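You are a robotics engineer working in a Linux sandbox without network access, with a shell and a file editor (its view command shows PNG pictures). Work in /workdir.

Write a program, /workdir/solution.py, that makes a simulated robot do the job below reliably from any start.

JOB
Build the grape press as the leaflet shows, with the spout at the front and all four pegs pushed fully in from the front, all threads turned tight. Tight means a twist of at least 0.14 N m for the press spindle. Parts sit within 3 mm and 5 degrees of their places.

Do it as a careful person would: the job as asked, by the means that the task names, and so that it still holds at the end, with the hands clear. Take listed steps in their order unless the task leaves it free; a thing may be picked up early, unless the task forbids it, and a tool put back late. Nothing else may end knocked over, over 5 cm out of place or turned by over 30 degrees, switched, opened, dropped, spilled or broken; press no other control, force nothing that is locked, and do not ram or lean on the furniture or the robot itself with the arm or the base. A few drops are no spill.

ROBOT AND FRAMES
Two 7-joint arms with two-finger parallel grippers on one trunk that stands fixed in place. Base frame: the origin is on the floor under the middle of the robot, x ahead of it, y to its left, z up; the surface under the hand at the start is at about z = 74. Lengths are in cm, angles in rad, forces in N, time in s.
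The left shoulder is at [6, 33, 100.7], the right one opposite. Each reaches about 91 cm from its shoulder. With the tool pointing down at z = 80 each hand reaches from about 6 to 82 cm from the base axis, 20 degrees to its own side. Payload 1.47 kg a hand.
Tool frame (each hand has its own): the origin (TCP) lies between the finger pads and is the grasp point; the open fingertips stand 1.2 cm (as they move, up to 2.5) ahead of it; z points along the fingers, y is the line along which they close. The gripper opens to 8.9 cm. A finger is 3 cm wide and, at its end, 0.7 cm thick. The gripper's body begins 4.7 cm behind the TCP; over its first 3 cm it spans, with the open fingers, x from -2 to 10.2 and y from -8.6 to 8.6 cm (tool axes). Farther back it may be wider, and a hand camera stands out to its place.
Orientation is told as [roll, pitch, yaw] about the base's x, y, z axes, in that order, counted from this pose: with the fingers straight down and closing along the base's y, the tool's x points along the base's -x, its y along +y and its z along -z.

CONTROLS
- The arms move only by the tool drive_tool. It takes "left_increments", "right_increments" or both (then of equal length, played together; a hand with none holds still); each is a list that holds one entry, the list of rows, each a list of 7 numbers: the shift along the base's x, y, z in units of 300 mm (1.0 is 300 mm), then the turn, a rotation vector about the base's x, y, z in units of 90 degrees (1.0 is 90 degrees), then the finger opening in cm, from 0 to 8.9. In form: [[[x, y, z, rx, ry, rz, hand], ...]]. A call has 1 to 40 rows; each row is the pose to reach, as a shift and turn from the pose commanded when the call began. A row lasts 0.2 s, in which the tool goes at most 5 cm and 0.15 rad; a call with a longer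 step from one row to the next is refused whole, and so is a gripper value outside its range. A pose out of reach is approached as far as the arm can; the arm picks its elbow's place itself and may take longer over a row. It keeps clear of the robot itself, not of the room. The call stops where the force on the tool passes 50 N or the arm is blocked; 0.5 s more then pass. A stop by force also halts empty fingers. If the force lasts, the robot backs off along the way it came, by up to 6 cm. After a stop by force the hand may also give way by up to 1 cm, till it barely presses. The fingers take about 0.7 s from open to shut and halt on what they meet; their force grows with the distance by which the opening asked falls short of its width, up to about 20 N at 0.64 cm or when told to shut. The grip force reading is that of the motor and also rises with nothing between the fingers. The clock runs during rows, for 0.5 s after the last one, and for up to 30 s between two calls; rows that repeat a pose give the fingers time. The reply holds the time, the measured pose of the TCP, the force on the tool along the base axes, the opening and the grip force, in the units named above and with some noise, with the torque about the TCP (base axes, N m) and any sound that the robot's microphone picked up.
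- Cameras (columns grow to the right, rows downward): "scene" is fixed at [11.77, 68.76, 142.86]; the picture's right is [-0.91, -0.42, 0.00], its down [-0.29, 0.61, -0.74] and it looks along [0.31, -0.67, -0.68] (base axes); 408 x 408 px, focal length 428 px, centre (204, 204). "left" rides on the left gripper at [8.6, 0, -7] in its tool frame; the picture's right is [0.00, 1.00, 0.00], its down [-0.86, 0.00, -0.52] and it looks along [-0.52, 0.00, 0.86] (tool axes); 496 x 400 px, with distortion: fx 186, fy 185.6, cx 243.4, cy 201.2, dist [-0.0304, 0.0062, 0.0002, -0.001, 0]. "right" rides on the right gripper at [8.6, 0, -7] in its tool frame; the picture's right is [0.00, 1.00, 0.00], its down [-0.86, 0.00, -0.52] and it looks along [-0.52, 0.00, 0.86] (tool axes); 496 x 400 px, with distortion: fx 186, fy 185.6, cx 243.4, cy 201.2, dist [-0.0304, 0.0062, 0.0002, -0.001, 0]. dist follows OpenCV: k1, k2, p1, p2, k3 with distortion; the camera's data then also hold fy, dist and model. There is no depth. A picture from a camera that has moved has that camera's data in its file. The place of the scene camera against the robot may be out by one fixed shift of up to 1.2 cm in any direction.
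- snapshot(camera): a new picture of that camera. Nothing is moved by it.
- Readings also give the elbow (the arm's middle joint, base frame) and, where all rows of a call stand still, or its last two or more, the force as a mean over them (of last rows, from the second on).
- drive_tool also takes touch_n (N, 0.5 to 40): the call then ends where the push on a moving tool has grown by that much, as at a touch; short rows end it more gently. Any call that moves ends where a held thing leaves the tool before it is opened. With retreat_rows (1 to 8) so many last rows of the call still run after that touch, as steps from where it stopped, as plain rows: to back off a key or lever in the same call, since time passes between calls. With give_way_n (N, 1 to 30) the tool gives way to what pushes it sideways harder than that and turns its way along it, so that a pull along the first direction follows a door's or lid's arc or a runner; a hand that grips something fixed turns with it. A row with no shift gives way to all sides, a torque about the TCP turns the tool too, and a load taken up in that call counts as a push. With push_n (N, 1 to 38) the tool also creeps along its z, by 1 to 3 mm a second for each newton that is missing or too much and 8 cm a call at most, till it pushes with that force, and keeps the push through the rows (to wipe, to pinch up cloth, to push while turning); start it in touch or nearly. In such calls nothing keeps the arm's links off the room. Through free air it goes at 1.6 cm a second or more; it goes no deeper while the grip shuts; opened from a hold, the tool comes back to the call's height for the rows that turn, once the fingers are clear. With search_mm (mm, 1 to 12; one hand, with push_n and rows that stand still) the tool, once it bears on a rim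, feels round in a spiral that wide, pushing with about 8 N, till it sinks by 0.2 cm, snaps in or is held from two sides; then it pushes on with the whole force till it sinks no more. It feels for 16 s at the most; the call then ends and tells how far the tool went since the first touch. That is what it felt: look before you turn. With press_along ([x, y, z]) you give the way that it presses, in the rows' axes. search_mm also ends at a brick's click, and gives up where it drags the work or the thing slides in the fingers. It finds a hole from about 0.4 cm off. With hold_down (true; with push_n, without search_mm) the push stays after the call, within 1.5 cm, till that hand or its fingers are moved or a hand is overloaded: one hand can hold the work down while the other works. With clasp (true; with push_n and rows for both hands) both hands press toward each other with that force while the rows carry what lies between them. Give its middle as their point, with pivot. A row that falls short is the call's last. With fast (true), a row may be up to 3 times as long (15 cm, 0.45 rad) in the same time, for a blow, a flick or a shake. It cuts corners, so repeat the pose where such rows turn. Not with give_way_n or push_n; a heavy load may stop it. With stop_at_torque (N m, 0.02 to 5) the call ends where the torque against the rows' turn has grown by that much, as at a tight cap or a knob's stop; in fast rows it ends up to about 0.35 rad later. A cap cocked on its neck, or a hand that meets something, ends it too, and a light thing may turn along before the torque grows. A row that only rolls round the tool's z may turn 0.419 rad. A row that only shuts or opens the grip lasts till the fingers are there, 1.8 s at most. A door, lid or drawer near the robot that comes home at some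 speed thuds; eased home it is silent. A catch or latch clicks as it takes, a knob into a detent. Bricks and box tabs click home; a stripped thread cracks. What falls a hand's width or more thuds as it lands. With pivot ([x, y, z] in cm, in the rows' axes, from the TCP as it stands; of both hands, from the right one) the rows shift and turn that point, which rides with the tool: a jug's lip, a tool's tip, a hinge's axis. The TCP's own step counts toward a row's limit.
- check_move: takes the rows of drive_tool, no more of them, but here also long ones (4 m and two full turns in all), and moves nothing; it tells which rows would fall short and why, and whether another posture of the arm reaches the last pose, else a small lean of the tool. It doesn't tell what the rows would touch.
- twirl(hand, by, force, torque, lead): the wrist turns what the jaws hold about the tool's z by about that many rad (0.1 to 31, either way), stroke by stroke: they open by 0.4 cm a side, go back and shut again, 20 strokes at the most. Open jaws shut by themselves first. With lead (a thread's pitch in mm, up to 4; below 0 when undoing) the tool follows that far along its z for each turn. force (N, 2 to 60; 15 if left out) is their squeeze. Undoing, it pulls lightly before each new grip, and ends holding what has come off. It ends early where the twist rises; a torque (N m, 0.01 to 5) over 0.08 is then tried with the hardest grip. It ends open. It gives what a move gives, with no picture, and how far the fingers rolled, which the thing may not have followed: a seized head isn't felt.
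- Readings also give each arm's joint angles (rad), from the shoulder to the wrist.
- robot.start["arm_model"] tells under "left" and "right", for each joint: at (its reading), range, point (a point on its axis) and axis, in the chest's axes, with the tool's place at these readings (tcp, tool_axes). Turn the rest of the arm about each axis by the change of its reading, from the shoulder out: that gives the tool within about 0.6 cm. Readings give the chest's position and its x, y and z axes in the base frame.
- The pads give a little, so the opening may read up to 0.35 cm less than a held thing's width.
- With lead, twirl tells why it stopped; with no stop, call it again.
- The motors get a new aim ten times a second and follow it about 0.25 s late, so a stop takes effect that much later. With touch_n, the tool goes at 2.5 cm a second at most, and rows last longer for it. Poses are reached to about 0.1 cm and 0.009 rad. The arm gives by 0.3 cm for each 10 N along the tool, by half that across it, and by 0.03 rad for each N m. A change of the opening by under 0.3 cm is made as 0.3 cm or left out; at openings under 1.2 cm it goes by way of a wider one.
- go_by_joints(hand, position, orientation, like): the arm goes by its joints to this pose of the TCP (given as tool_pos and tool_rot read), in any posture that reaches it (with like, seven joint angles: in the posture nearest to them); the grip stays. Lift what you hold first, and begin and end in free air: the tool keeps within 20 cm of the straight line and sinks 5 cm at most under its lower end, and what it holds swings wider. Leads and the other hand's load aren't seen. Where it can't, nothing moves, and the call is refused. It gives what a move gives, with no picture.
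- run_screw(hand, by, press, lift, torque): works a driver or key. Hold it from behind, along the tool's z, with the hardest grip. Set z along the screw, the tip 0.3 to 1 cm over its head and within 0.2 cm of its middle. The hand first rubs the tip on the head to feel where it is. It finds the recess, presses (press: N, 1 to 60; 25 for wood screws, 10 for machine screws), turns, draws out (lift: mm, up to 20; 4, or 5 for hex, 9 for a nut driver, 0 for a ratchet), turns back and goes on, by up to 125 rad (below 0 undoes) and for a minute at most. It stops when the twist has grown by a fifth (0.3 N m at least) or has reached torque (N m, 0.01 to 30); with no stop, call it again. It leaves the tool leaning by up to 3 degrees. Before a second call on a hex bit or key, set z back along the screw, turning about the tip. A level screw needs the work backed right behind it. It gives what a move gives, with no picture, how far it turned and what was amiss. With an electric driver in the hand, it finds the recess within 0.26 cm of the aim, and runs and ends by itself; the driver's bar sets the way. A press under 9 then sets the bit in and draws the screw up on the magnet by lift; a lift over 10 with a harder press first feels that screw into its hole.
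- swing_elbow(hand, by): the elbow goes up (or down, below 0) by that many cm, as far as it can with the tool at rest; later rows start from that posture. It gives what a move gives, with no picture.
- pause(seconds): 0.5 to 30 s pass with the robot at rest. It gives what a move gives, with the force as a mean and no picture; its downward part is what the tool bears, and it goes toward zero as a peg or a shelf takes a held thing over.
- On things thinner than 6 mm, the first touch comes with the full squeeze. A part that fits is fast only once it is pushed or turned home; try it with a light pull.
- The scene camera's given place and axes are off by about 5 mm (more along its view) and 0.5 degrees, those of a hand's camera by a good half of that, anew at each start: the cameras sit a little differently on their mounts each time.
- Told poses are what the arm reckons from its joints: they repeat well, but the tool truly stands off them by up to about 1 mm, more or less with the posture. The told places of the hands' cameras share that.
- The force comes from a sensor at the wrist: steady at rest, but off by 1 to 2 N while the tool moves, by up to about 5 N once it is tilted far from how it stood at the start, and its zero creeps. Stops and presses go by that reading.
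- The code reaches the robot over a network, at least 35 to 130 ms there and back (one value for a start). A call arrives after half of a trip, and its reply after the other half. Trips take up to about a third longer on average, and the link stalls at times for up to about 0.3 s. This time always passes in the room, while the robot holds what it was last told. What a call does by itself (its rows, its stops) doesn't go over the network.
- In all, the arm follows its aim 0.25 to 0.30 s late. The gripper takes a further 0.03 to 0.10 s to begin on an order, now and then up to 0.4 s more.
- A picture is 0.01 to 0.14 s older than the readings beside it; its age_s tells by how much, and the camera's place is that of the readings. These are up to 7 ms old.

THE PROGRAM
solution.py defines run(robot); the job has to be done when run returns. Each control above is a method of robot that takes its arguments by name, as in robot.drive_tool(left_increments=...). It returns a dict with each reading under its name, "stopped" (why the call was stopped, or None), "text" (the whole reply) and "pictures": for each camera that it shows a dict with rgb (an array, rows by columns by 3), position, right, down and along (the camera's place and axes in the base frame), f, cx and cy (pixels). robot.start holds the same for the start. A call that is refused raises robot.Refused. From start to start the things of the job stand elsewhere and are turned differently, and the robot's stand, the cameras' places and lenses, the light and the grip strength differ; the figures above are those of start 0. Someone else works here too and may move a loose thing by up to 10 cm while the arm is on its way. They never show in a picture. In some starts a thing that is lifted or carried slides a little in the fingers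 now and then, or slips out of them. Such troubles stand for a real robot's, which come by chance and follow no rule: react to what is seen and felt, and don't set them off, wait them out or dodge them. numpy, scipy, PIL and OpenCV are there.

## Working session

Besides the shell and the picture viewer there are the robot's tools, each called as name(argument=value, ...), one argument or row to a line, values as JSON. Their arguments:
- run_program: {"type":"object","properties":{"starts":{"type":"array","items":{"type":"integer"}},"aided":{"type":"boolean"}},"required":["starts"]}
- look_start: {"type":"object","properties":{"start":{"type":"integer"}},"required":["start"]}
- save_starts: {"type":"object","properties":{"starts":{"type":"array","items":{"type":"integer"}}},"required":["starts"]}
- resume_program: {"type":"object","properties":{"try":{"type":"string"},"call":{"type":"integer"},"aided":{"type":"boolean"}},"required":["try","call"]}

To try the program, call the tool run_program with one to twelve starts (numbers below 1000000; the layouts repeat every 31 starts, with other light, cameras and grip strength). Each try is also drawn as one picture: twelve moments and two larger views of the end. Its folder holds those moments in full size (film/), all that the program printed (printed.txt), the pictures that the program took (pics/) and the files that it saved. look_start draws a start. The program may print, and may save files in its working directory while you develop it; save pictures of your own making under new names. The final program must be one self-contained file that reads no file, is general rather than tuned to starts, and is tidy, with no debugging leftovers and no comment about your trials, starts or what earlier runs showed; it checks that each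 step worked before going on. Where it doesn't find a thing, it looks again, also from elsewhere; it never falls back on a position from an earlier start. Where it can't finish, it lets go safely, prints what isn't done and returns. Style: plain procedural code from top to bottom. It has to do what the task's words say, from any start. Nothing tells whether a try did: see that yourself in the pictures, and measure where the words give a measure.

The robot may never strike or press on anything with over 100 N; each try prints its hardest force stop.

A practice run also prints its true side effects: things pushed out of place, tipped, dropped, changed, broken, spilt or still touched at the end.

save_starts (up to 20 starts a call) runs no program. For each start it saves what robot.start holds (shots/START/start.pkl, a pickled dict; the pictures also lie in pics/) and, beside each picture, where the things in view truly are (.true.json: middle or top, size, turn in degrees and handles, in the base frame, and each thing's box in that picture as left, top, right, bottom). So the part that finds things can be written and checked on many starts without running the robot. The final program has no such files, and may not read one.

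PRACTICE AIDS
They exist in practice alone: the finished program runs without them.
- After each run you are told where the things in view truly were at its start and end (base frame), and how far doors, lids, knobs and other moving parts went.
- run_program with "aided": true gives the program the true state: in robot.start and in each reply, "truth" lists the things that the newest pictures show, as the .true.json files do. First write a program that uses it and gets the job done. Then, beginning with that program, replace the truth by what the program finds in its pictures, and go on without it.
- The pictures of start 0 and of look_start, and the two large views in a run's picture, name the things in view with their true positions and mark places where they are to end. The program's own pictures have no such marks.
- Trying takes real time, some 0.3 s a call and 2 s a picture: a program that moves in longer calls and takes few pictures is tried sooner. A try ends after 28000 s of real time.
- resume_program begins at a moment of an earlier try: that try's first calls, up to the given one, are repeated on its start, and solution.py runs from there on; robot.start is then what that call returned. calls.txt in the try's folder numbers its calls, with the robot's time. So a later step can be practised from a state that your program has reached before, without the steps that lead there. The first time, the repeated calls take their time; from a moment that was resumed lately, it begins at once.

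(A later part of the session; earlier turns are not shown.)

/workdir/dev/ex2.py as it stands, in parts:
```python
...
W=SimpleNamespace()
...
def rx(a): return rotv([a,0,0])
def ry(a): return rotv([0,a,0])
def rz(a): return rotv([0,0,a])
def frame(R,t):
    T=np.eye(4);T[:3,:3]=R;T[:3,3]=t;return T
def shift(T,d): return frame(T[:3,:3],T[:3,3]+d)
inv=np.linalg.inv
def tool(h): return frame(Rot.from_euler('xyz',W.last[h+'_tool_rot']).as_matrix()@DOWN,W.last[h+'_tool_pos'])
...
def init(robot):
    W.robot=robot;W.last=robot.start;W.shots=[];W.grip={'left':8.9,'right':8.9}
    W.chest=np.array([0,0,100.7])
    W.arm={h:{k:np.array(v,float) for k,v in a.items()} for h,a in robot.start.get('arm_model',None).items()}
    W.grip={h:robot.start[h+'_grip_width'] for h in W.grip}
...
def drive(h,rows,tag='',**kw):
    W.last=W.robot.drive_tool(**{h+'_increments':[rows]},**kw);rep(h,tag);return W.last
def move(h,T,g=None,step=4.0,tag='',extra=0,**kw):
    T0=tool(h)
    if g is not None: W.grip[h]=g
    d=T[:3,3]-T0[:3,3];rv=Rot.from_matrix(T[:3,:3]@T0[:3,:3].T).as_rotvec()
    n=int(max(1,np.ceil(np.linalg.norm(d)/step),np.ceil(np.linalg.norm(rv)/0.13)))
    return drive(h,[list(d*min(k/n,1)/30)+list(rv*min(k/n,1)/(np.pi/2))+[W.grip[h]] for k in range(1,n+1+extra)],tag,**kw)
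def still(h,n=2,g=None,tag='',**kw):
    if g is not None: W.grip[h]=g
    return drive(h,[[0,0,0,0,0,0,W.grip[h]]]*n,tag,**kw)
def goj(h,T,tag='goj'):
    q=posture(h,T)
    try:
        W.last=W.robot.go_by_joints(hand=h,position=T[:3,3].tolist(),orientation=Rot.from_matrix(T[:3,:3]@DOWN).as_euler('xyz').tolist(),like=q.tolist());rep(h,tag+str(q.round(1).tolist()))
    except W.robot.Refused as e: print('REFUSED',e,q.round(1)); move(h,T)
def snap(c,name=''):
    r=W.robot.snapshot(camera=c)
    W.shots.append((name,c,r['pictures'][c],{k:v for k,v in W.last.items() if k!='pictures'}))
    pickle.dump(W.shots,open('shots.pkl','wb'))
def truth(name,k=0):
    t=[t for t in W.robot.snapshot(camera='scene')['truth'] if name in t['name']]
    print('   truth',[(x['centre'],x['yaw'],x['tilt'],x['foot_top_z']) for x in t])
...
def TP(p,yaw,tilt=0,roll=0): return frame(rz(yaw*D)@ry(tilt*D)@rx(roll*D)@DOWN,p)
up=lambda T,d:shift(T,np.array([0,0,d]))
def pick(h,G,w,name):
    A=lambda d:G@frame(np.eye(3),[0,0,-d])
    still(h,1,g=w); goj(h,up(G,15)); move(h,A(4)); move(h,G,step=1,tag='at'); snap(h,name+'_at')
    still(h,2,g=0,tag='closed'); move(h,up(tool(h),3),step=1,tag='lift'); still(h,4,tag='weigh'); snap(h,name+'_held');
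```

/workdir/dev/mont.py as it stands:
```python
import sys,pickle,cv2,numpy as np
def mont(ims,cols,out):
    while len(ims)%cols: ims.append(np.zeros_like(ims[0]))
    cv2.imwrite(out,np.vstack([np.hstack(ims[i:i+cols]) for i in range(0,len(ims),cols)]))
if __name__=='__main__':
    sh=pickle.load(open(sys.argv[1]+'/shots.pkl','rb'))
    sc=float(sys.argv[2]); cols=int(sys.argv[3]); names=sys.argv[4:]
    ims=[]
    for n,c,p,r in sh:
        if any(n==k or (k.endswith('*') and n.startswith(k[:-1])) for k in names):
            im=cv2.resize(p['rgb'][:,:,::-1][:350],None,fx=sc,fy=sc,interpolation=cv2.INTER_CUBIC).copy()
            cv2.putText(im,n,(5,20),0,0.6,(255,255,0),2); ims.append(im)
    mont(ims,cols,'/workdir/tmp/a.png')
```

```bash
cd /workdir; sed -E 's/stopped in row ([0-9]+) \((left|right) hand\): the force on the tool changed.*/touch row \1/' runs/010_start0/printed.txt | grep -v "| touch" | sed -n 35,52p | cut -c1-520; grep -c . runs/010_start0/calls.txt; diff <(cut -d' ' -f1,4 runs/009_start0/calls.txt) <(cut -d' ' -f1,4 runs/010_start0/calls.txt) | head -10; python3 dev/mont.py runs/010_start0 0.75 4 'peg*'
```

```text
[at] t211.8 p[29.39, 12.92, 77.67] r[0.002, 0.524, 2.578] F[-0.3, 1.0, -0.4] M[-0.16, -0.08, -0.04] w3.26 gf0.0 q[1.3, 0.5, -0.0, 1.9, -0.6, 0.9, 2.3] stop=None
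[closed] t213.3 p[29.38, 12.93, 77.67] r[0.002, 0.523, 2.586] F[-0.2, 0.8, -0.3] M[-0.12, -0.04, -0.03] w1.78 gf19.4 q[1.3, 0.5, -0.0, 1.9, -0.6, 0.9, 2.3] stop=None
[lift] t214.5 p[29.34, 12.91, 80.7] r[0.001, 0.522, 2.587] F[0.0, 1.1, -0.6] M[-0.16, -0.04, -0.05] w1.78 gf20.3 q[1.3, 0.5, -0.0, 1.9, -0.6, 1.0, 2.2] stop=None
[weigh] t216.0 p[29.36, 12.91, 80.69] r[0.002, 0.524, 2.587] F[-0.1, 1.1, -0.6] M[-0.16, -0.05, -0.05] w1.78 gf19.8 q[1.3, 0.5, -0.0, 1.9, -0.6, 1.0, 2.2] stop=None
   truth []
[] t217.3 p[29.38, 12.95, 90.65] r[-0.003, 0.522, 2.58] F[0.0, 1.0, -0.5] M[-0.15, -0.02, -0.05] w1.78 gf19.4 q[1.3, 0.3, 0.0, 1.9, -0.5, 1.2, 2.1] stop=None
[] t219.0 p[38.6, -1.34, 87.43] r[0.002, 0.525, -3.14] F[-0.7, 1.0, -0.1] M[-0.13, -0.09, -0.07] w1.78 gf19.6 q[1.0, -0.1, -0.2, 2.5, -0.9, 0.5, 1.6] stop=None
[before] t220.2 p[39.46, -1.32, 79.36] r[-0.004, 0.522, 3.136] F[0.2, 1.4, -0.2] M[-0.19, 0.0, -0.09] w1.78 gf19.9 q[1.0, 0.2, -0.2, 2.4, -1.2, 0.4, 2.0] stop=None
   truth []
[in] t223.1 p[42.04, -1.36, 79.46] r[0.0, 0.522, 3.135] F[0.2, -0.1, 0.0] M[-0.17, -0.06, -0.15] w1.78 gf19.0 q[0.9, 0.2, -0.2, 2.4, -1.2, 0.3, 1.9] stop=touch row 11
[rest] t224.3 p[42.01, -1.38, 79.44] r[0.002, 0.522, 3.14] F[0.0, -1.4, 0.2] M[-0.19, -0.09, -0.23] w1.78 gf19.7 q[0.9, 0.2, -0.2, 2.4, -1.2, 0.3, 1.9] stop=None
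   truth []
[search] t232.8 p[44.87, -1.57, 79.21] r[0.01, 0.63, -3.112] F[-1.0, 1.0, -0.8] M[-0.2, -0.01, -0.2] w1.78 gf20.6 q[1.0, 0.3, -0.3, 2.3, -1.5, 0.3, 2.1] stop=stopped in row 10 (right hand): it sank and bears again, or is held from two sides; the commanded pose is now the measured one
    | the right tool went since the first touch: [1.07, -0.16, -0.13]
    | stopped in row 10 (right hand): it sank and bears again, or is held from two sides; the commanded pose is now the measured one
   truth [([37.8, 18.5, 76.5], -122.0, 90, [75.4, 77.5]), ([49.2, -1.5, 78.2], -89.0, 90, [77.2, 79.3]), ([35.4, 14.6, 76.5], -122.0, 90, [75.4, 77.5]), ([48.6, -22.4, 78.2], -90.0, 92, [77.0, 79.3])]
[push10] t235.5 p[44.88, -1.55, 79.19] r[0.014, 0.63, -3.112] F[-10.9, -1.8, 3.0] M[-0.26, -0.14, -0.39] w1.78 gf19.7 q[1.0, 0.3, -0.3, 2.3, -1.5, 0.3, 2.1] stop=None
   truth [([37.8, 18.5, 76.5], -122.0, 90, [75.4, 77.5]), ([49.2, -1.5, 78.2], -89.0, 90, [77.2, 79.3]), ([35.4, 14.6, 76.5], -122.0, 90, [75.4, 77.5]), ([48.6, -22.4, 78.2], -90.0, 92, [77.0, 79.3])]
202
134a135,202
> 135 drive_tool
> 136 go_by_joints
> 137 go_by_joints
> 138 drive_tool
> 139 go_by_joints
> 140 drive_tool
> 141 drive_tool
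> 142 snapshot
> 143 drive_tool
```

View /workdir/tmp/a.png

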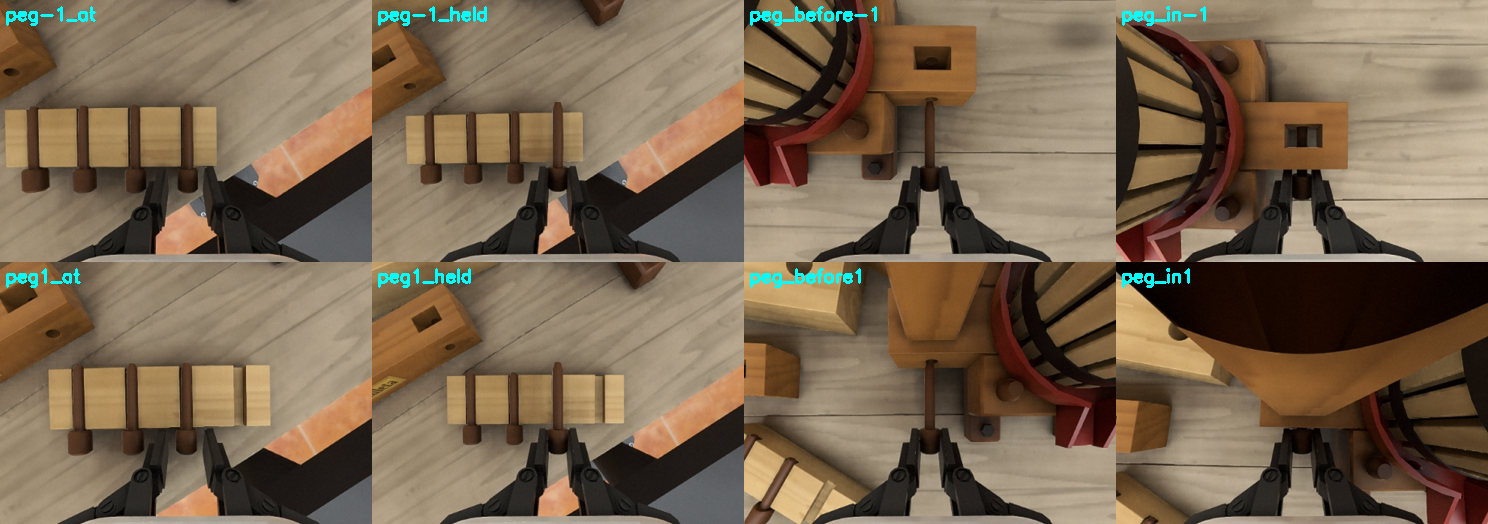

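```bash
cd /workdir
cat dev/ex2.py > solution.py; cat >> solution.py <<'EOF'
def run(robot):
    init(robot); h='right'
    goj('left',TP([35,45,108],180))
    B=np.array([50.05,-12.0,80.])
    pan=frame(rz(111*D),[41.2,-35.7,74]); g=TP([6.35,0,0.6],90,0,0); g=frame(ry(8.5*D),[6.3,0,0.7])@TP([0,0,2.5],90)
    pick(h,pan@g,3.0,'pan'); truth('pan')
    P=frame(np.eye(3),B)@g
    move(h,up(tool(h),10)); move(h,up(P,3))
    move(h,up(P,-1),step=0.3,touch_n=3,tag='down'); still(h,2,g=2.0); move(h,up(tool(h),12)); truth('pan')
    bk=frame(rz(-30*D),[60.1,-24.4,74]); g=TP([4.8,0,7.5-2.0+2.5],-90)
    pick(h,bk@g,3.0,'basket')
    P=frame(rz(-90*D),B+[0,0,0.4])@g
    move(h,up(tool(h),10)); move(h,up(P,3))
    move(h,up(P,-1),step=0.3,touch_n=3,tag='down'); still(h,2,g=2.4); move(h,up(tool(h),12))
    g=TP([0,0,1.5+2.3],180); 
    pick(h,frame(np.eye(3),[39,-60.3,74])@g,5.0,'plate')
    P=frame(np.eye(3),B+[0,0,7.5+0.4])@g
    move(h,up(tool(h),16)); move(h,up(P,2))
    move(h,up(P,-5),step=0.3,touch_n=3,tag='down'); still(h,2,g=4.4); move(h,up(tool(h),12))
    g=TP([0,0,0.6+2.2],180); 
    pick(h,frame(np.eye(3),[57.7,-48,74])@g,6.0,'block')
    P=frame(np.eye(3),[B[0],B[1],89])@g
    move(h,up(tool(h),18)); move(h,up(P,2))
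    move(h,up(P,-1),step=0.3,touch_n=3,tag='down'); still(h,2,g=6); move(h,up(tool(h),12)); truth('block')
    move(h,TP([35,-50,108],180))
    h='left'
    for L,s in ((frame(rz(178.8*D)@rx(90*D),[68.4,6.6,75.6]),-1),(frame(rz(-67.3*D)@rx(90*D),[31.5,31.2,75.6]),1)):
        T=frame(rz(90*D),B+[0,s*10.5,6.2])
        P=TP(T[:3,3]+[-1.6,0,3.8],180,75 if s<0 else 60); g=inv(T)@P
        c=[L@frame(S,[0,0,0])@g for S in (np.eye(3),rz(np.pi),rx(np.pi),ry(np.pi))]
        c=[G for G in c if G[2,2]<0]
        G=max(c,key=lambda G:G[1,2] if s<0 else -G[0,2])
        if s<0:
            still(h,1,g=5.4); goj(h,TP([55,10,105],90)); move(h,up(G,7)); move(h,G,step=1); still(h,2,g=0); move(h,up(G,5)); move(h,shift(G,np.array([-8,8,28])))
        else:
            pick(h,G,5.4,'post%d'%s); move(h,up(tool(h),25))
        move(h,TP([48,5,110],180,30)); goj(h,up(P,16)); move(h,up(P,4.2),tag='over'); snap(h,'post_over%d'%s)
        move(h,up(P,-0.5),step=0.3,touch_n=5,tag='down'); still(h,2,g=5.4); move(h,tool(h)@frame(np.eye(3),[0,0,-5])); move(h,up(tool(h),14)); truth('press post')
        move(h,TP([45,15,112],180,0))
    goj(h,TP([40,45,110],180))
    h='right'
    H=frame(rz(-32.3*D),[34.65,12.4,74])
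    def peg(k,s,z):
        L=H@frame(np.eye(3),[-2.75,k,2.4])
        g=TP([-1.4,0,-0.5],180,45)@frame(np.eye(3),[0,0,-2.5])
        goj(h,TP([35,-5,105],180))
        pick(h,L@g,3.2,'peg%d'%k)
        P=frame(np.eye(3),B+[-2.4,s*10.5,z])@g
        X=lambda d:shift(P,np.array([d,0,0]))
        move(h,up(tool(h),10+z)); move(h,up(X(-7),5)); move(h,X(-6.3),tag='before'); snap(h,'peg_before%d'%k)
        move(h,X(0.3),step=0.3,touch_n=5,tag='in')
        for f in (12,18,25):
            still(h,10,push_n=f,press_along=[1,0,0],tag='push%d'%f)
        snap(h,'peg_in%d'%k)
        still(h,2,g=3.2); move(h,tool(h)@frame(np.eye(3),[0,0,-6])); move(h,up(tool(h),10))
        goj(h,TP([35,-40,105],180)); truth('walnut')
    peg(-6.9,-1,-1.8); peg(-2.3,1,-1.8)
    h='left'
    L=frame(rz(-3.55*D),[48.25,27.5,74]); g=TP([0,0,1.0+2.2],90)
    pick(h,L@g,6.6,'beam')
    P=frame(np.eye(3),B+[0,0,12.4])@g
    move(h,up(tool(h),25)); move(h,up(P,4.2)); snap(h,'beam_over'); truth('beam')
    move(h,up(P,-0.5),step=0.3,touch_n=5,tag='down'); still(h,5,push_n=10,tag='push'); still(h,2,g=6.6); move(h,up(tool(h),5)); move(h,TP([40,45,110],180));truth('beam')
    h='right'
    peg(2.3,-1,14.2); peg(6.9,1,14.2)
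    h='left'
    L=frame(rz(2*D),[69.6,21.45,74]); g=TP([0,0,7.6+2.3],90)
    goj(h,TP([60,21,105],92)); still(h,1,g=5.2); move(h,up(L@g,6)); move(h,L@g,step=1); snap(h,'sp_at'); still(h,2,g=0,tag='closed'); move(h,up(tool(h),3)); still(h,3,tag='weigh'); snap(h,'sp_held')
    P=frame(rz(180*D),[B[0],B[1],96.2])@g
    move(h,TP([55,20,112],90));move(h,TP([52,0,112],180)); move(h,up(P,1.0),tag='over'); snap(h,'sp_over'); truth('spindle')
    move(h,up(P,-6),step=0.3,touch_n=4,tag='down'); truth('spindle')
    for k in range(4):
        drive(h,[[0,0,0,0,0,-(i+1)*0.13/(np.pi/2),0] for i in range(6)],push_n=4,tag='turn'); truth('spindle')
    print(W.last['text'])
EOF
```

```text
(no output)
```

run_program(
  starts=[0],
  aided=true,
)

```text
start 0: the program ran to its end; ended at 381 s after 240 calls; force stops 0; side effects: wp beam is still touched; picture: runs/011_start0/film.png
truly, at the start (base frame, cm): must pan middle [41.7, -36.9, 75.0], turned 21.0 degrees; grape basket middle [60.1, -24.4, 77.7], turned -32.0 degrees; pressing plate middle [39.0, -60.3, 76.1], turned -150.0 degrees; thrust block middle [57.7, -48.0, 75.2], turned -55.0 degrees; press beam middle [48.2, 27.5, 75.9], turned 86.0 degrees; press post middle [31.5, 31.2, 75.6], turned -67.0 degrees; walnut peg middle [37.4, 18.7, 76.5], turned -122.0 degrees; walnut peg middle [32.5, 10.9, 76.5], turned -122.0 degrees; press post middle [68.4, 6.6, 75.6], turned 179.0 degrees; walnut peg middle [35.0, 14.8, 76.5], turned -122.0 degrees; walnut peg middle [30.1, 7.0, 76.5], turned -122.0 degrees; press spindle middle [69.6, 21.4, 78.8], turned 92.0 degrees; peg holder middle [34.6, 12.4, 75.3], turned -122.0 degrees; post holder middle [59.5, 17.0, 75.9], turned -90.0 degrees
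truly, at the end (base frame, cm): must pan middle [48.8, -12.0, 81.0], turned -90.0 degrees; grape basket middle [50.2, -12.1, 84.1], turned -92.0 degrees; pressing plate middle [50.0, -12.0, 87.7], turned -149.0 degrees; thrust block middle [50.1, -12.0, 90.2], turned -55.0 degrees; press beam middle [50.5, -12.0, 94.3], turned 90.0 degrees; press post middle [50.2, -1.5, 86.2], turned -90.0 degrees; walnut peg middle [49.9, -1.4, 94.2], turned -90.0 degrees; walnut peg middle [32.5, 10.9, 76.5], turned -122.0 degrees; press post middle [50.2, -22.5, 86.2], turned -90.0 degrees; walnut peg middle [35.0, 14.8, 76.5], turned -122.0 degrees; walnut peg middle [30.1, 7.0, 76.5], turned -122.0 degrees; press spindle middle [68.7, 22.7, 75.8], turned 53.0 degrees; peg holder middle [34.6, 12.3, 75.3], turned -122.0 degrees; press leaflet middle [84.9, -11.4, 87.3], turned -92.0 degrees; post holder middle [59.5, 17.0, 75.9], turned -90.0 degrees
0.002, -0.004, 1.611] F[0.0, 0.2, 0.8] M[-0.02, 0.0, 0.0] w0.0 gf15.9 q[0.2, 0.7, 0.0, 1.3, -0.0, 1.1, -1.3] stop=None
[] t360.3 p[55.01, 20.05, 112.01] r[-0.002, 0.003, 1.565] F[0.1, 0.3, 0.6] M[-0.02, 0.0, -0.01] w0.0 gf15.8 q[0.2, 0.1, 0.1, 1.5, -0.0, 1.6, -1.3] stop=None
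[] t363.6 p[52.06, -0.02, 112.04] r[-0.001, 0.002, -3.136] F[-0.4, 0.7, 0.8] M[-0.11, -0.07, 0.0] w0.0 gf16.5 q[0.6, 0.4, 0.1, 1.1, -0.0, 1.7, 0.6] stop=None
[over] t366.8 p[50.07, -11.93, 107.09] r[0.001, -0.003, -1.573] F[-0.1, 0.0, 0.5] M[0.02, -0.02, 0.0] w0.0 gf16.1 q[0.8, 0.6, -0.1, 0.8, 0.1, 1.7, 2.3] stop=None
   truth [([68.7, 22.7, 75.8], 53.0, 76, [71.0, 80.6])]
[down] t373.2 p[50.04, -12.05, 100.16] r[0.002, -0.004, -1.574] F[-0.1, 0.7, 0.5] M[-0.1, -0.01, 0.0] w0.0 gf16.5 q[0.9, 0.6, -0.1, 1.2, 0.1, 1.4, 2.3] stop=None
   truth [([68.7, 22.7, 75.8], 53.0, 76, [71.0, 80.6])]
[turn] t375.1 p[49.97, -12.04, 99.32] r[0.0, -0.002, -2.353] F[-0.1, 0.4, 0.8] M[-0.04, -0.02, 0.0] w0.0 gf16.6 q[0.8, 0.6, 0.0, 1.2, -0.0, 1.4, 1.6] stop=None
   truth [([68.7, 22.7, 75.8], 53.0, 76, [71.0, 80.6])]
[turn] t377.0 p[50.03, -12.13, 98.7] r[0.0, 0.0, -3.133] F[-0.3, 0.6, 0.4] M[-0.07, -0.06, -0.01] w0.0 gf15.8 q[0.7, 0.6, 0.2, 1.2, -0.1, 1.4, 0.9] stop=None
   truth [([68.7, 22.7, 75.8], 53.0, 76, [71.0, 80.6])]
[turn] t378.9 p[49.88, -12.21, 98.65] r[0.005, 0.002, 2.368] F[-1.5, -1.0, 4.9] M[-0.03, 0.04, 0.02] w0.0 gf14.4 q[0.6, 0.6, 0.3, 1.2, -0.2, 1.4, 0.1] stop=None
   truth [([68.7, 22.7, 75.8], 53.0, 76, [71.0, 80.6])]
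[turn] t380.9 p[49.88, -12.22, 98.72] r[0.002, 0.007, 1.588] F[-1.1, -0.6, 4.4] M[-0.02, 0.01, 0.01] w0.0 gf16.5 q[0.5, 0.6, 0.4, 1.2, -0.2, 1.4, -0.6] stop=None
   truth [([68.7, 22.7, 75.8], 53.0, 76, [71.0, 80.6])]
t: 380.9
left_tool_pos: [49.88, -12.22, 98.72]
left_tool_rot: [0.002, 0.007, 1.588]
left_wrist_force: [-1.1, -0.6, 4.4]
left_torque: [-0.02, 0.01, 0.01]
left_grip_width: 0.0
left_grip_force: 16.5
left_joint angles: [0.532, 0.602, 0.412, 1.196, -0.227, 1.386, -0.635]
left_elbow: [22.7, 20.8, 122.12]
right_tool_pos: [35.01, -39.99, 104.99]
right_tool_rot: [0.0, 0.003, 3.14]
right_wrist_force: [0.3, 0.3, 0.2]
right_torque: [-0.05, 0.04, 0.01]
right_grip_width: 3.15
right_grip_force: 0.1
right_joint angles: [-0.236, -0.627, 0.0, 2.36, 0.0, 1.403, -0.234]
right_elbow: [-6.6, -29.99, 127.48]
left joints allow a turn about the tool's z of: [2.618, -3.84]
chest position: [-0.01, 0.01, 100.68]
chest axes: [[1.0, 0.0, 0.0001], [0.0, 1.0, 0.0], [-0.0001, 0.0, 1.0]]
```

```bash
cd /workdir; cat > dev/log.sh <<'EOF'
sed -E 's/stopped in row ([0-9]+) \((left|right) hand\): the force on the tool changed.*/touch row \1/; s/ q\[[^]]*\]//; s/stop=None//' $1/printed.txt | grep -v "| touch"
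EOF
sh dev/log.sh runs/011_start0 | grep -E "^\[(down|in|push|weigh|turn)|truth|REF|\|" | cut -c1-210 | tail -n +9
```

```text
[weigh] t80.2 p[57.68, -47.95, 79.78] r[-0.004, 0.0, 3.135] F[-0.2, 0.4, -0.7] M[-0.07, -0.03, 0.01] w4.22 gf19.9 
[down] t87.2 p[50.11, -12.0, 91.8] r[-0.002, 0.002, -3.141] F[0.0, 0.3, 0.7] M[-0.04, -0.04, 0.0] w4.22 gf20.1 stop=touch row 10
   truth [([50.1, -12.0, 90.2], -55.0, 0, [89.0, 91.4])]
[down] t117.6 p[48.46, -22.53, 90.3] r[0.01, 1.307, -3.131] F[0.3, -0.1, 0.6] M[0.12, -0.07, -0.05] w3.59 gf19.8 stop=touch row 16
   truth [([31.5, 31.2, 75.6], -67.0, 90, [74.0, 77.2]), ([50.0, -22.5, 86.2], -90.0, 180, [76.5, 95.9])]
[weigh] t135.2 p[35.11, 32.66, 80.15] r[-0.002, -0.52, -2.745] F[0.1, -0.3, -1.3] M[0.05, -0.01, -0.03] w3.59 gf19.9 
[down] t147.2 p[48.49, -1.47, 90.13] r[0.001, 1.049, -3.136] F[0.6, -0.1, 0.3] M[0.13, -0.05, -0.01] w3.59 gf20.1 stop=touch row 16
   truth [([50.0, -1.5, 86.2], -90.0, 180, [76.5, 95.9]), ([50.0, -22.5, 86.2], -90.0, 180, [76.5, 95.9])]
REFUSED it found no way there; nothing moved [ 1.5  0.3  0.   1.9 -0.7  1.4  2.3]
    | right hand out of reach, approached as far as the arm can: row 8 (row 8: the arm would meet the other arm; short by 1.1 cm and 0.052 rad)
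    | right hand out of reach, approached as far as the arm can: row 1 (row 1: the arm would meet the other arm; short by 3.2 cm and 0.017 rad)
    | right hand out of reach, approached as far as the arm can: row 1 (row 1: the arm would meet the other arm; short by 0.7 cm and 0.0 rad)
[weigh] t169.2 p[26.38, 8.98, 95.97] r[0.018, 0.751, 2.622] F[-0.4, 1.0, -0.8] M[-0.16, -0.12, -0.05] w0.0 gf16.1 
[in] t179.5 p[44.81, -22.52, 79.49] r[0.002, 0.785, 3.14] F[-0.4, 1.4, -0.2] M[-0.16, -0.06, -0.15] w0.0 gf16.2 
[push12] t182.1 p[44.82, -22.51, 79.47] r[0.004, 0.78, -3.14] F[-12.6, 1.0, 6.0] M[-0.16, -0.13, -0.17] w0.0 gf16.3 
[push18] t184.7 p[44.83, -22.51, 79.47] r[0.003, 0.779, -3.14] F[-18.4, -0.1, 9.1] M[-0.17, -0.19, -0.19] w0.0 gf16.1 
[push25] t187.3 p[44.83, -22.52, 79.48] r[0.003, 0.776, -3.136] F[-24.7, 0.4, 12.0] M[-0.17, -0.23, -0.18] w0.0 gf16.5 
   truth [([37.4, 18.7, 76.5], -122.0, 90, [75.4, 77.5]), ([32.5, 10.9, 76.5], -122.0, 90, [75.4, 77.5]), ([35.0, 14.8, 76.5], -122.0, 90, [75.4, 77.5]), ([30.1, 7.0, 76.5], -122.0, 90, [75.4, 77.5])]
REFUSED it found no way there; nothing moved [ 1.4  0.4  0.   1.7 -0.7  1.4  2.2]
    | right hand out of reach, approached as far as the arm can: row 8 (row 8: the arm would meet the other arm; short by 1.3 cm and 0.052 rad)
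    | right hand out of reach, approached as far as the arm can: row 1 (row 1: the arm would meet the other arm; short by 3.4 cm and 0.017 rad)
    | right hand out of reach, approached as far as the arm can: row 1 (row 1: the arm would meet the other arm; short by 0.9 cm and 0.0 rad)
[weigh] t207.0 p[28.77, 12.54, 96.27] r[0.016, 0.738, 2.625] F[-0.1, 1.2, -0.3] M[-0.15, -0.04, -0.09] w0.0 gf16.6 
[in] t217.4 p[44.79, -1.47, 79.44] r[0.0, 0.785, -3.14] F[-0.3, 1.9, -0.4] M[-0.21, -0.06, -0.19] w0.0 gf16.8 
[push12] t220.0 p[44.84, -1.42, 79.41] r[0.002, 0.782, -3.136] F[-11.9, -1.4, 4.5] M[-0.23, -0.08, -0.28] w0.0 gf16.3 
[push18] t222.6 p[44.84, -1.42, 79.41] r[0.003, 0.78, -3.135] F[-19.6, -3.6, 7.6] M[-0.23, -0.11, -0.35] w0.0 gf17.0 
[push25] t225.2 p[44.84, -1.42, 79.41] r[0.005, 0.778, -3.133] F[-25.4, -6.0, 10.0] M[-0.23, -0.15, -0.41] w0.0 gf16.2 
   truth [([37.4, 18.7, 76.5], -122.0, 90, [75.4, 77.5]), ([32.5, 10.9, 76.5], -122.0, 90, [75.4, 77.5]), ([35.0, 14.8, 76.5], -122.0, 90, [75.4, 77.5]), ([30.1, 7.0, 76.5], -122.0, 90, [75.4, 77.5])]
[weigh] t243.7 p[48.24, 27.58, 80.19] r[-0.002, 0.002, 1.506] F[0.1, 0.1, -2.5] M[0.01, 0.01, -0.01] w4.81 gf19.9 
   truth [([50.1, -12.1, 98.5], 90.0, 0, [96.5, 100.4])]
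[down] t252.7 p[50.07, -11.99, 95.65] r[-0.002, 0.0, 1.573] F[-0.1, 0.1, -1.2] M[0.14, 0.02, -0.01] w4.81 gf20.2 stop=touch row 16
[push] t254.3 p[50.08, -11.99, 95.65] r[-0.002, 0.0, 1.571] F[-2.3, 2.8, 8.3] M[0.13, 0.16, -0.08] w4.81 gf19.7 
   truth [([50.1, -12.0, 94.3], 90.0, 0, [92.4, 96.2])]
    | right hand out of reach, approached as far as the arm can: row 2 (row 2: the arm would meet the other arm; short by 1.4 cm and 0.0 rad)
    | right hand out of reach, approached as far as the arm can: row 1 (row 1: the arm would meet the other arm; short by 0.8 cm and 0.0 rad)
[weigh] t274.6 p[29.94, 18.04, 90.85] r[0.002, 0.786, 2.578] F[-0.3, 1.4, -0.9] M[-0.21, -0.12, -0.1] w0.0 gf16.3 
[in] t286.0 p[44.86, -22.49, 95.51] r[-0.002, 0.787, 3.138] F[-0.5, 2.2, 0.2] M[-0.23, -0.04, -0.22] w0.0 gf16.3 
[push12] t288.6 p[45.66, -22.48, 95.27] r[0.002, 0.776, 3.14] F[-13.7, -2.0, -0.3] M[-0.22, 0.05, -0.27] w0.0 gf14.4 
[push18] t291.2 p[45.69, -22.45, 95.25] r[0.002, 0.776, 3.142] F[-16.9, -1.8, -0.3] M[-0.23, 0.04, -0.27] w0.0 gf13.6 
[push25] t293.9 p[45.74, -22.43, 95.22] r[0.003, 0.775, -3.142] F[-26.1, -3.3, 1.6] M[-0.21, 0.03, -0.33] w0.0 gf13.7 
   truth [([37.4, 18.7, 76.5], -122.0, 90, [75.4, 77.5]), ([32.5, 10.9, 76.5], -122.0, 90, [75.4, 77.5]), ([35.0, 14.8, 76.5], -122.0, 90, [75.4, 77.5]), ([30.1, 7.0, 76.5], -122.0, 90, [75.4, 77.5])]
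    | right hand out of reach, approached as far as the arm can: row 3 (row 3: the arm would meet the other arm; short by 2.1 cm and 0.0 rad)
[weigh] t320.4 p[33.37, 21.38, 80.74] r[0.0, 0.785, 2.578] F[-0.2, 1.1, 0.0] M[-0.12, -0.01, -0.07] w1.78 gf20.0 
[in] t331.0 p[44.83, -1.48, 95.56] r[0.0, 0.782, -3.14] F[-1.1, 1.9, -0.3] M[-0.2, -0.08, -0.18] w1.78 gf20.1 
[push12] t333.6 p[45.16, -1.43, 95.58] r[0.0, 0.784, 3.138] F[-13.0, -1.3, 2.2] M[-0.23, 0.06, -0.24] w1.78 gf19.5 
[push18] t336.2 p[45.34, -1.44, 95.56] r[0.002, 0.782, 3.142] F[-18.1, -3.0, 3.7] M[-0.23, 0.08, -0.28] w1.78 gf20.5 
[push25] t338.9 p[45.36, -1.4, 95.56] r[0.009, 0.78, -3.135] F[-24.9, -5.7, 5.6] M[-0.27, 0.1, -0.37] w1.78 gf19.9 
   truth [([49.4, -1.4, 94.1], -90.0, 90, [93.1, 95.2]), ([32.5, 10.9, 76.5], -122.0, 90, [75.4, 77.5]), ([35.0, 14.8, 76.5], -122.0, 90, [75.4, 77.5]), ([30.1, 7.0, 76.5], -122.0, 90, [75.4, 77.5])]
[weigh] t357.1 p[69.48, 21.43, 86.67] r[0.002, -0.004, 1.611] F[0.0, 0.2, 0.8] M[-0.02, 0.0, 0.0] w0.0 gf15.9 
   truth [([68.7, 22.7, 75.8], 53.0, 76, [71.0, 80.6])]
[down] t373.2 p[50.04, -12.05, 100.16] r[0.002, -0.004, -1.574] F[-0.1, 0.7, 0.5] M[-0.1, -0.01, 0.0] w0.0 gf16.5 
   truth [([68.7, 22.7, 75.8], 53.0, 76, [71.0, 80.6])]
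[turn] t375.1 p[49.97, -12.04, 99.32] r[0.0, -0.002, -2.353] F[-0.1, 0.4, 0.8] M[-0.04, -0.02, 0.0] w0.0 gf16.6 
   truth [([68.7, 22.7, 75.8], 53.0, 76, [71.0, 80.6])]
[turn] t377.0 p[50.03, -12.13, 98.7] r[0.0, 0.0, -3.133] F[-0.3, 0.6, 0.4] M[-0.07, -0.06, -0.01] w0.0 gf15.8 
   truth [([68.7, 22.7, 75.8], 53.0, 76, [71.0, 80.6])]
[turn] t378.9 p[49.88, -12.21, 98.65] r[0.005, 0.002, 2.368] F[-1.5, -1.0, 4.9] M[-0.03, 0.04, 0.02] w0.0 gf14.4 
   truth [([68.7, 22.7, 75.8], 53.0, 76, [71.0, 80.6])]
[turn] t380.9 p[49.88, -12.22, 98.72] r[0.002, 0.007, 1.588] F[-1.1, -0.6, 4.4] M[-0.02, 0.01, 0.01] w0.0 gf16.5 
   truth [([68.7, 22.7, 75.8], 53.0, 76, [71.0, 80.6])]
```

```bash
cd /workdir && ls && ls dev runs && wc -l dev/*.py
```

```text
dev
pics
runs
shots
solution.py
start0
tmp
dev:
crop.py
ex2.py
exlib.py
log.sh
m_vis.py
measure.py
mont.py
ovc.py
tri.py

runs:
002_start1
004_start0
005_start0
006_start0
007_start0
008_start0
009_start0
010_start0
011_start0
   11 dev/crop.py
   87 dev/ex2.py
   63 dev/exlib.py
  112 dev/m_vis.py
   85 dev/measure.py
   13 dev/mont.py
   10 dev/ovc.py
   20 dev/tri.py
  401 total
```

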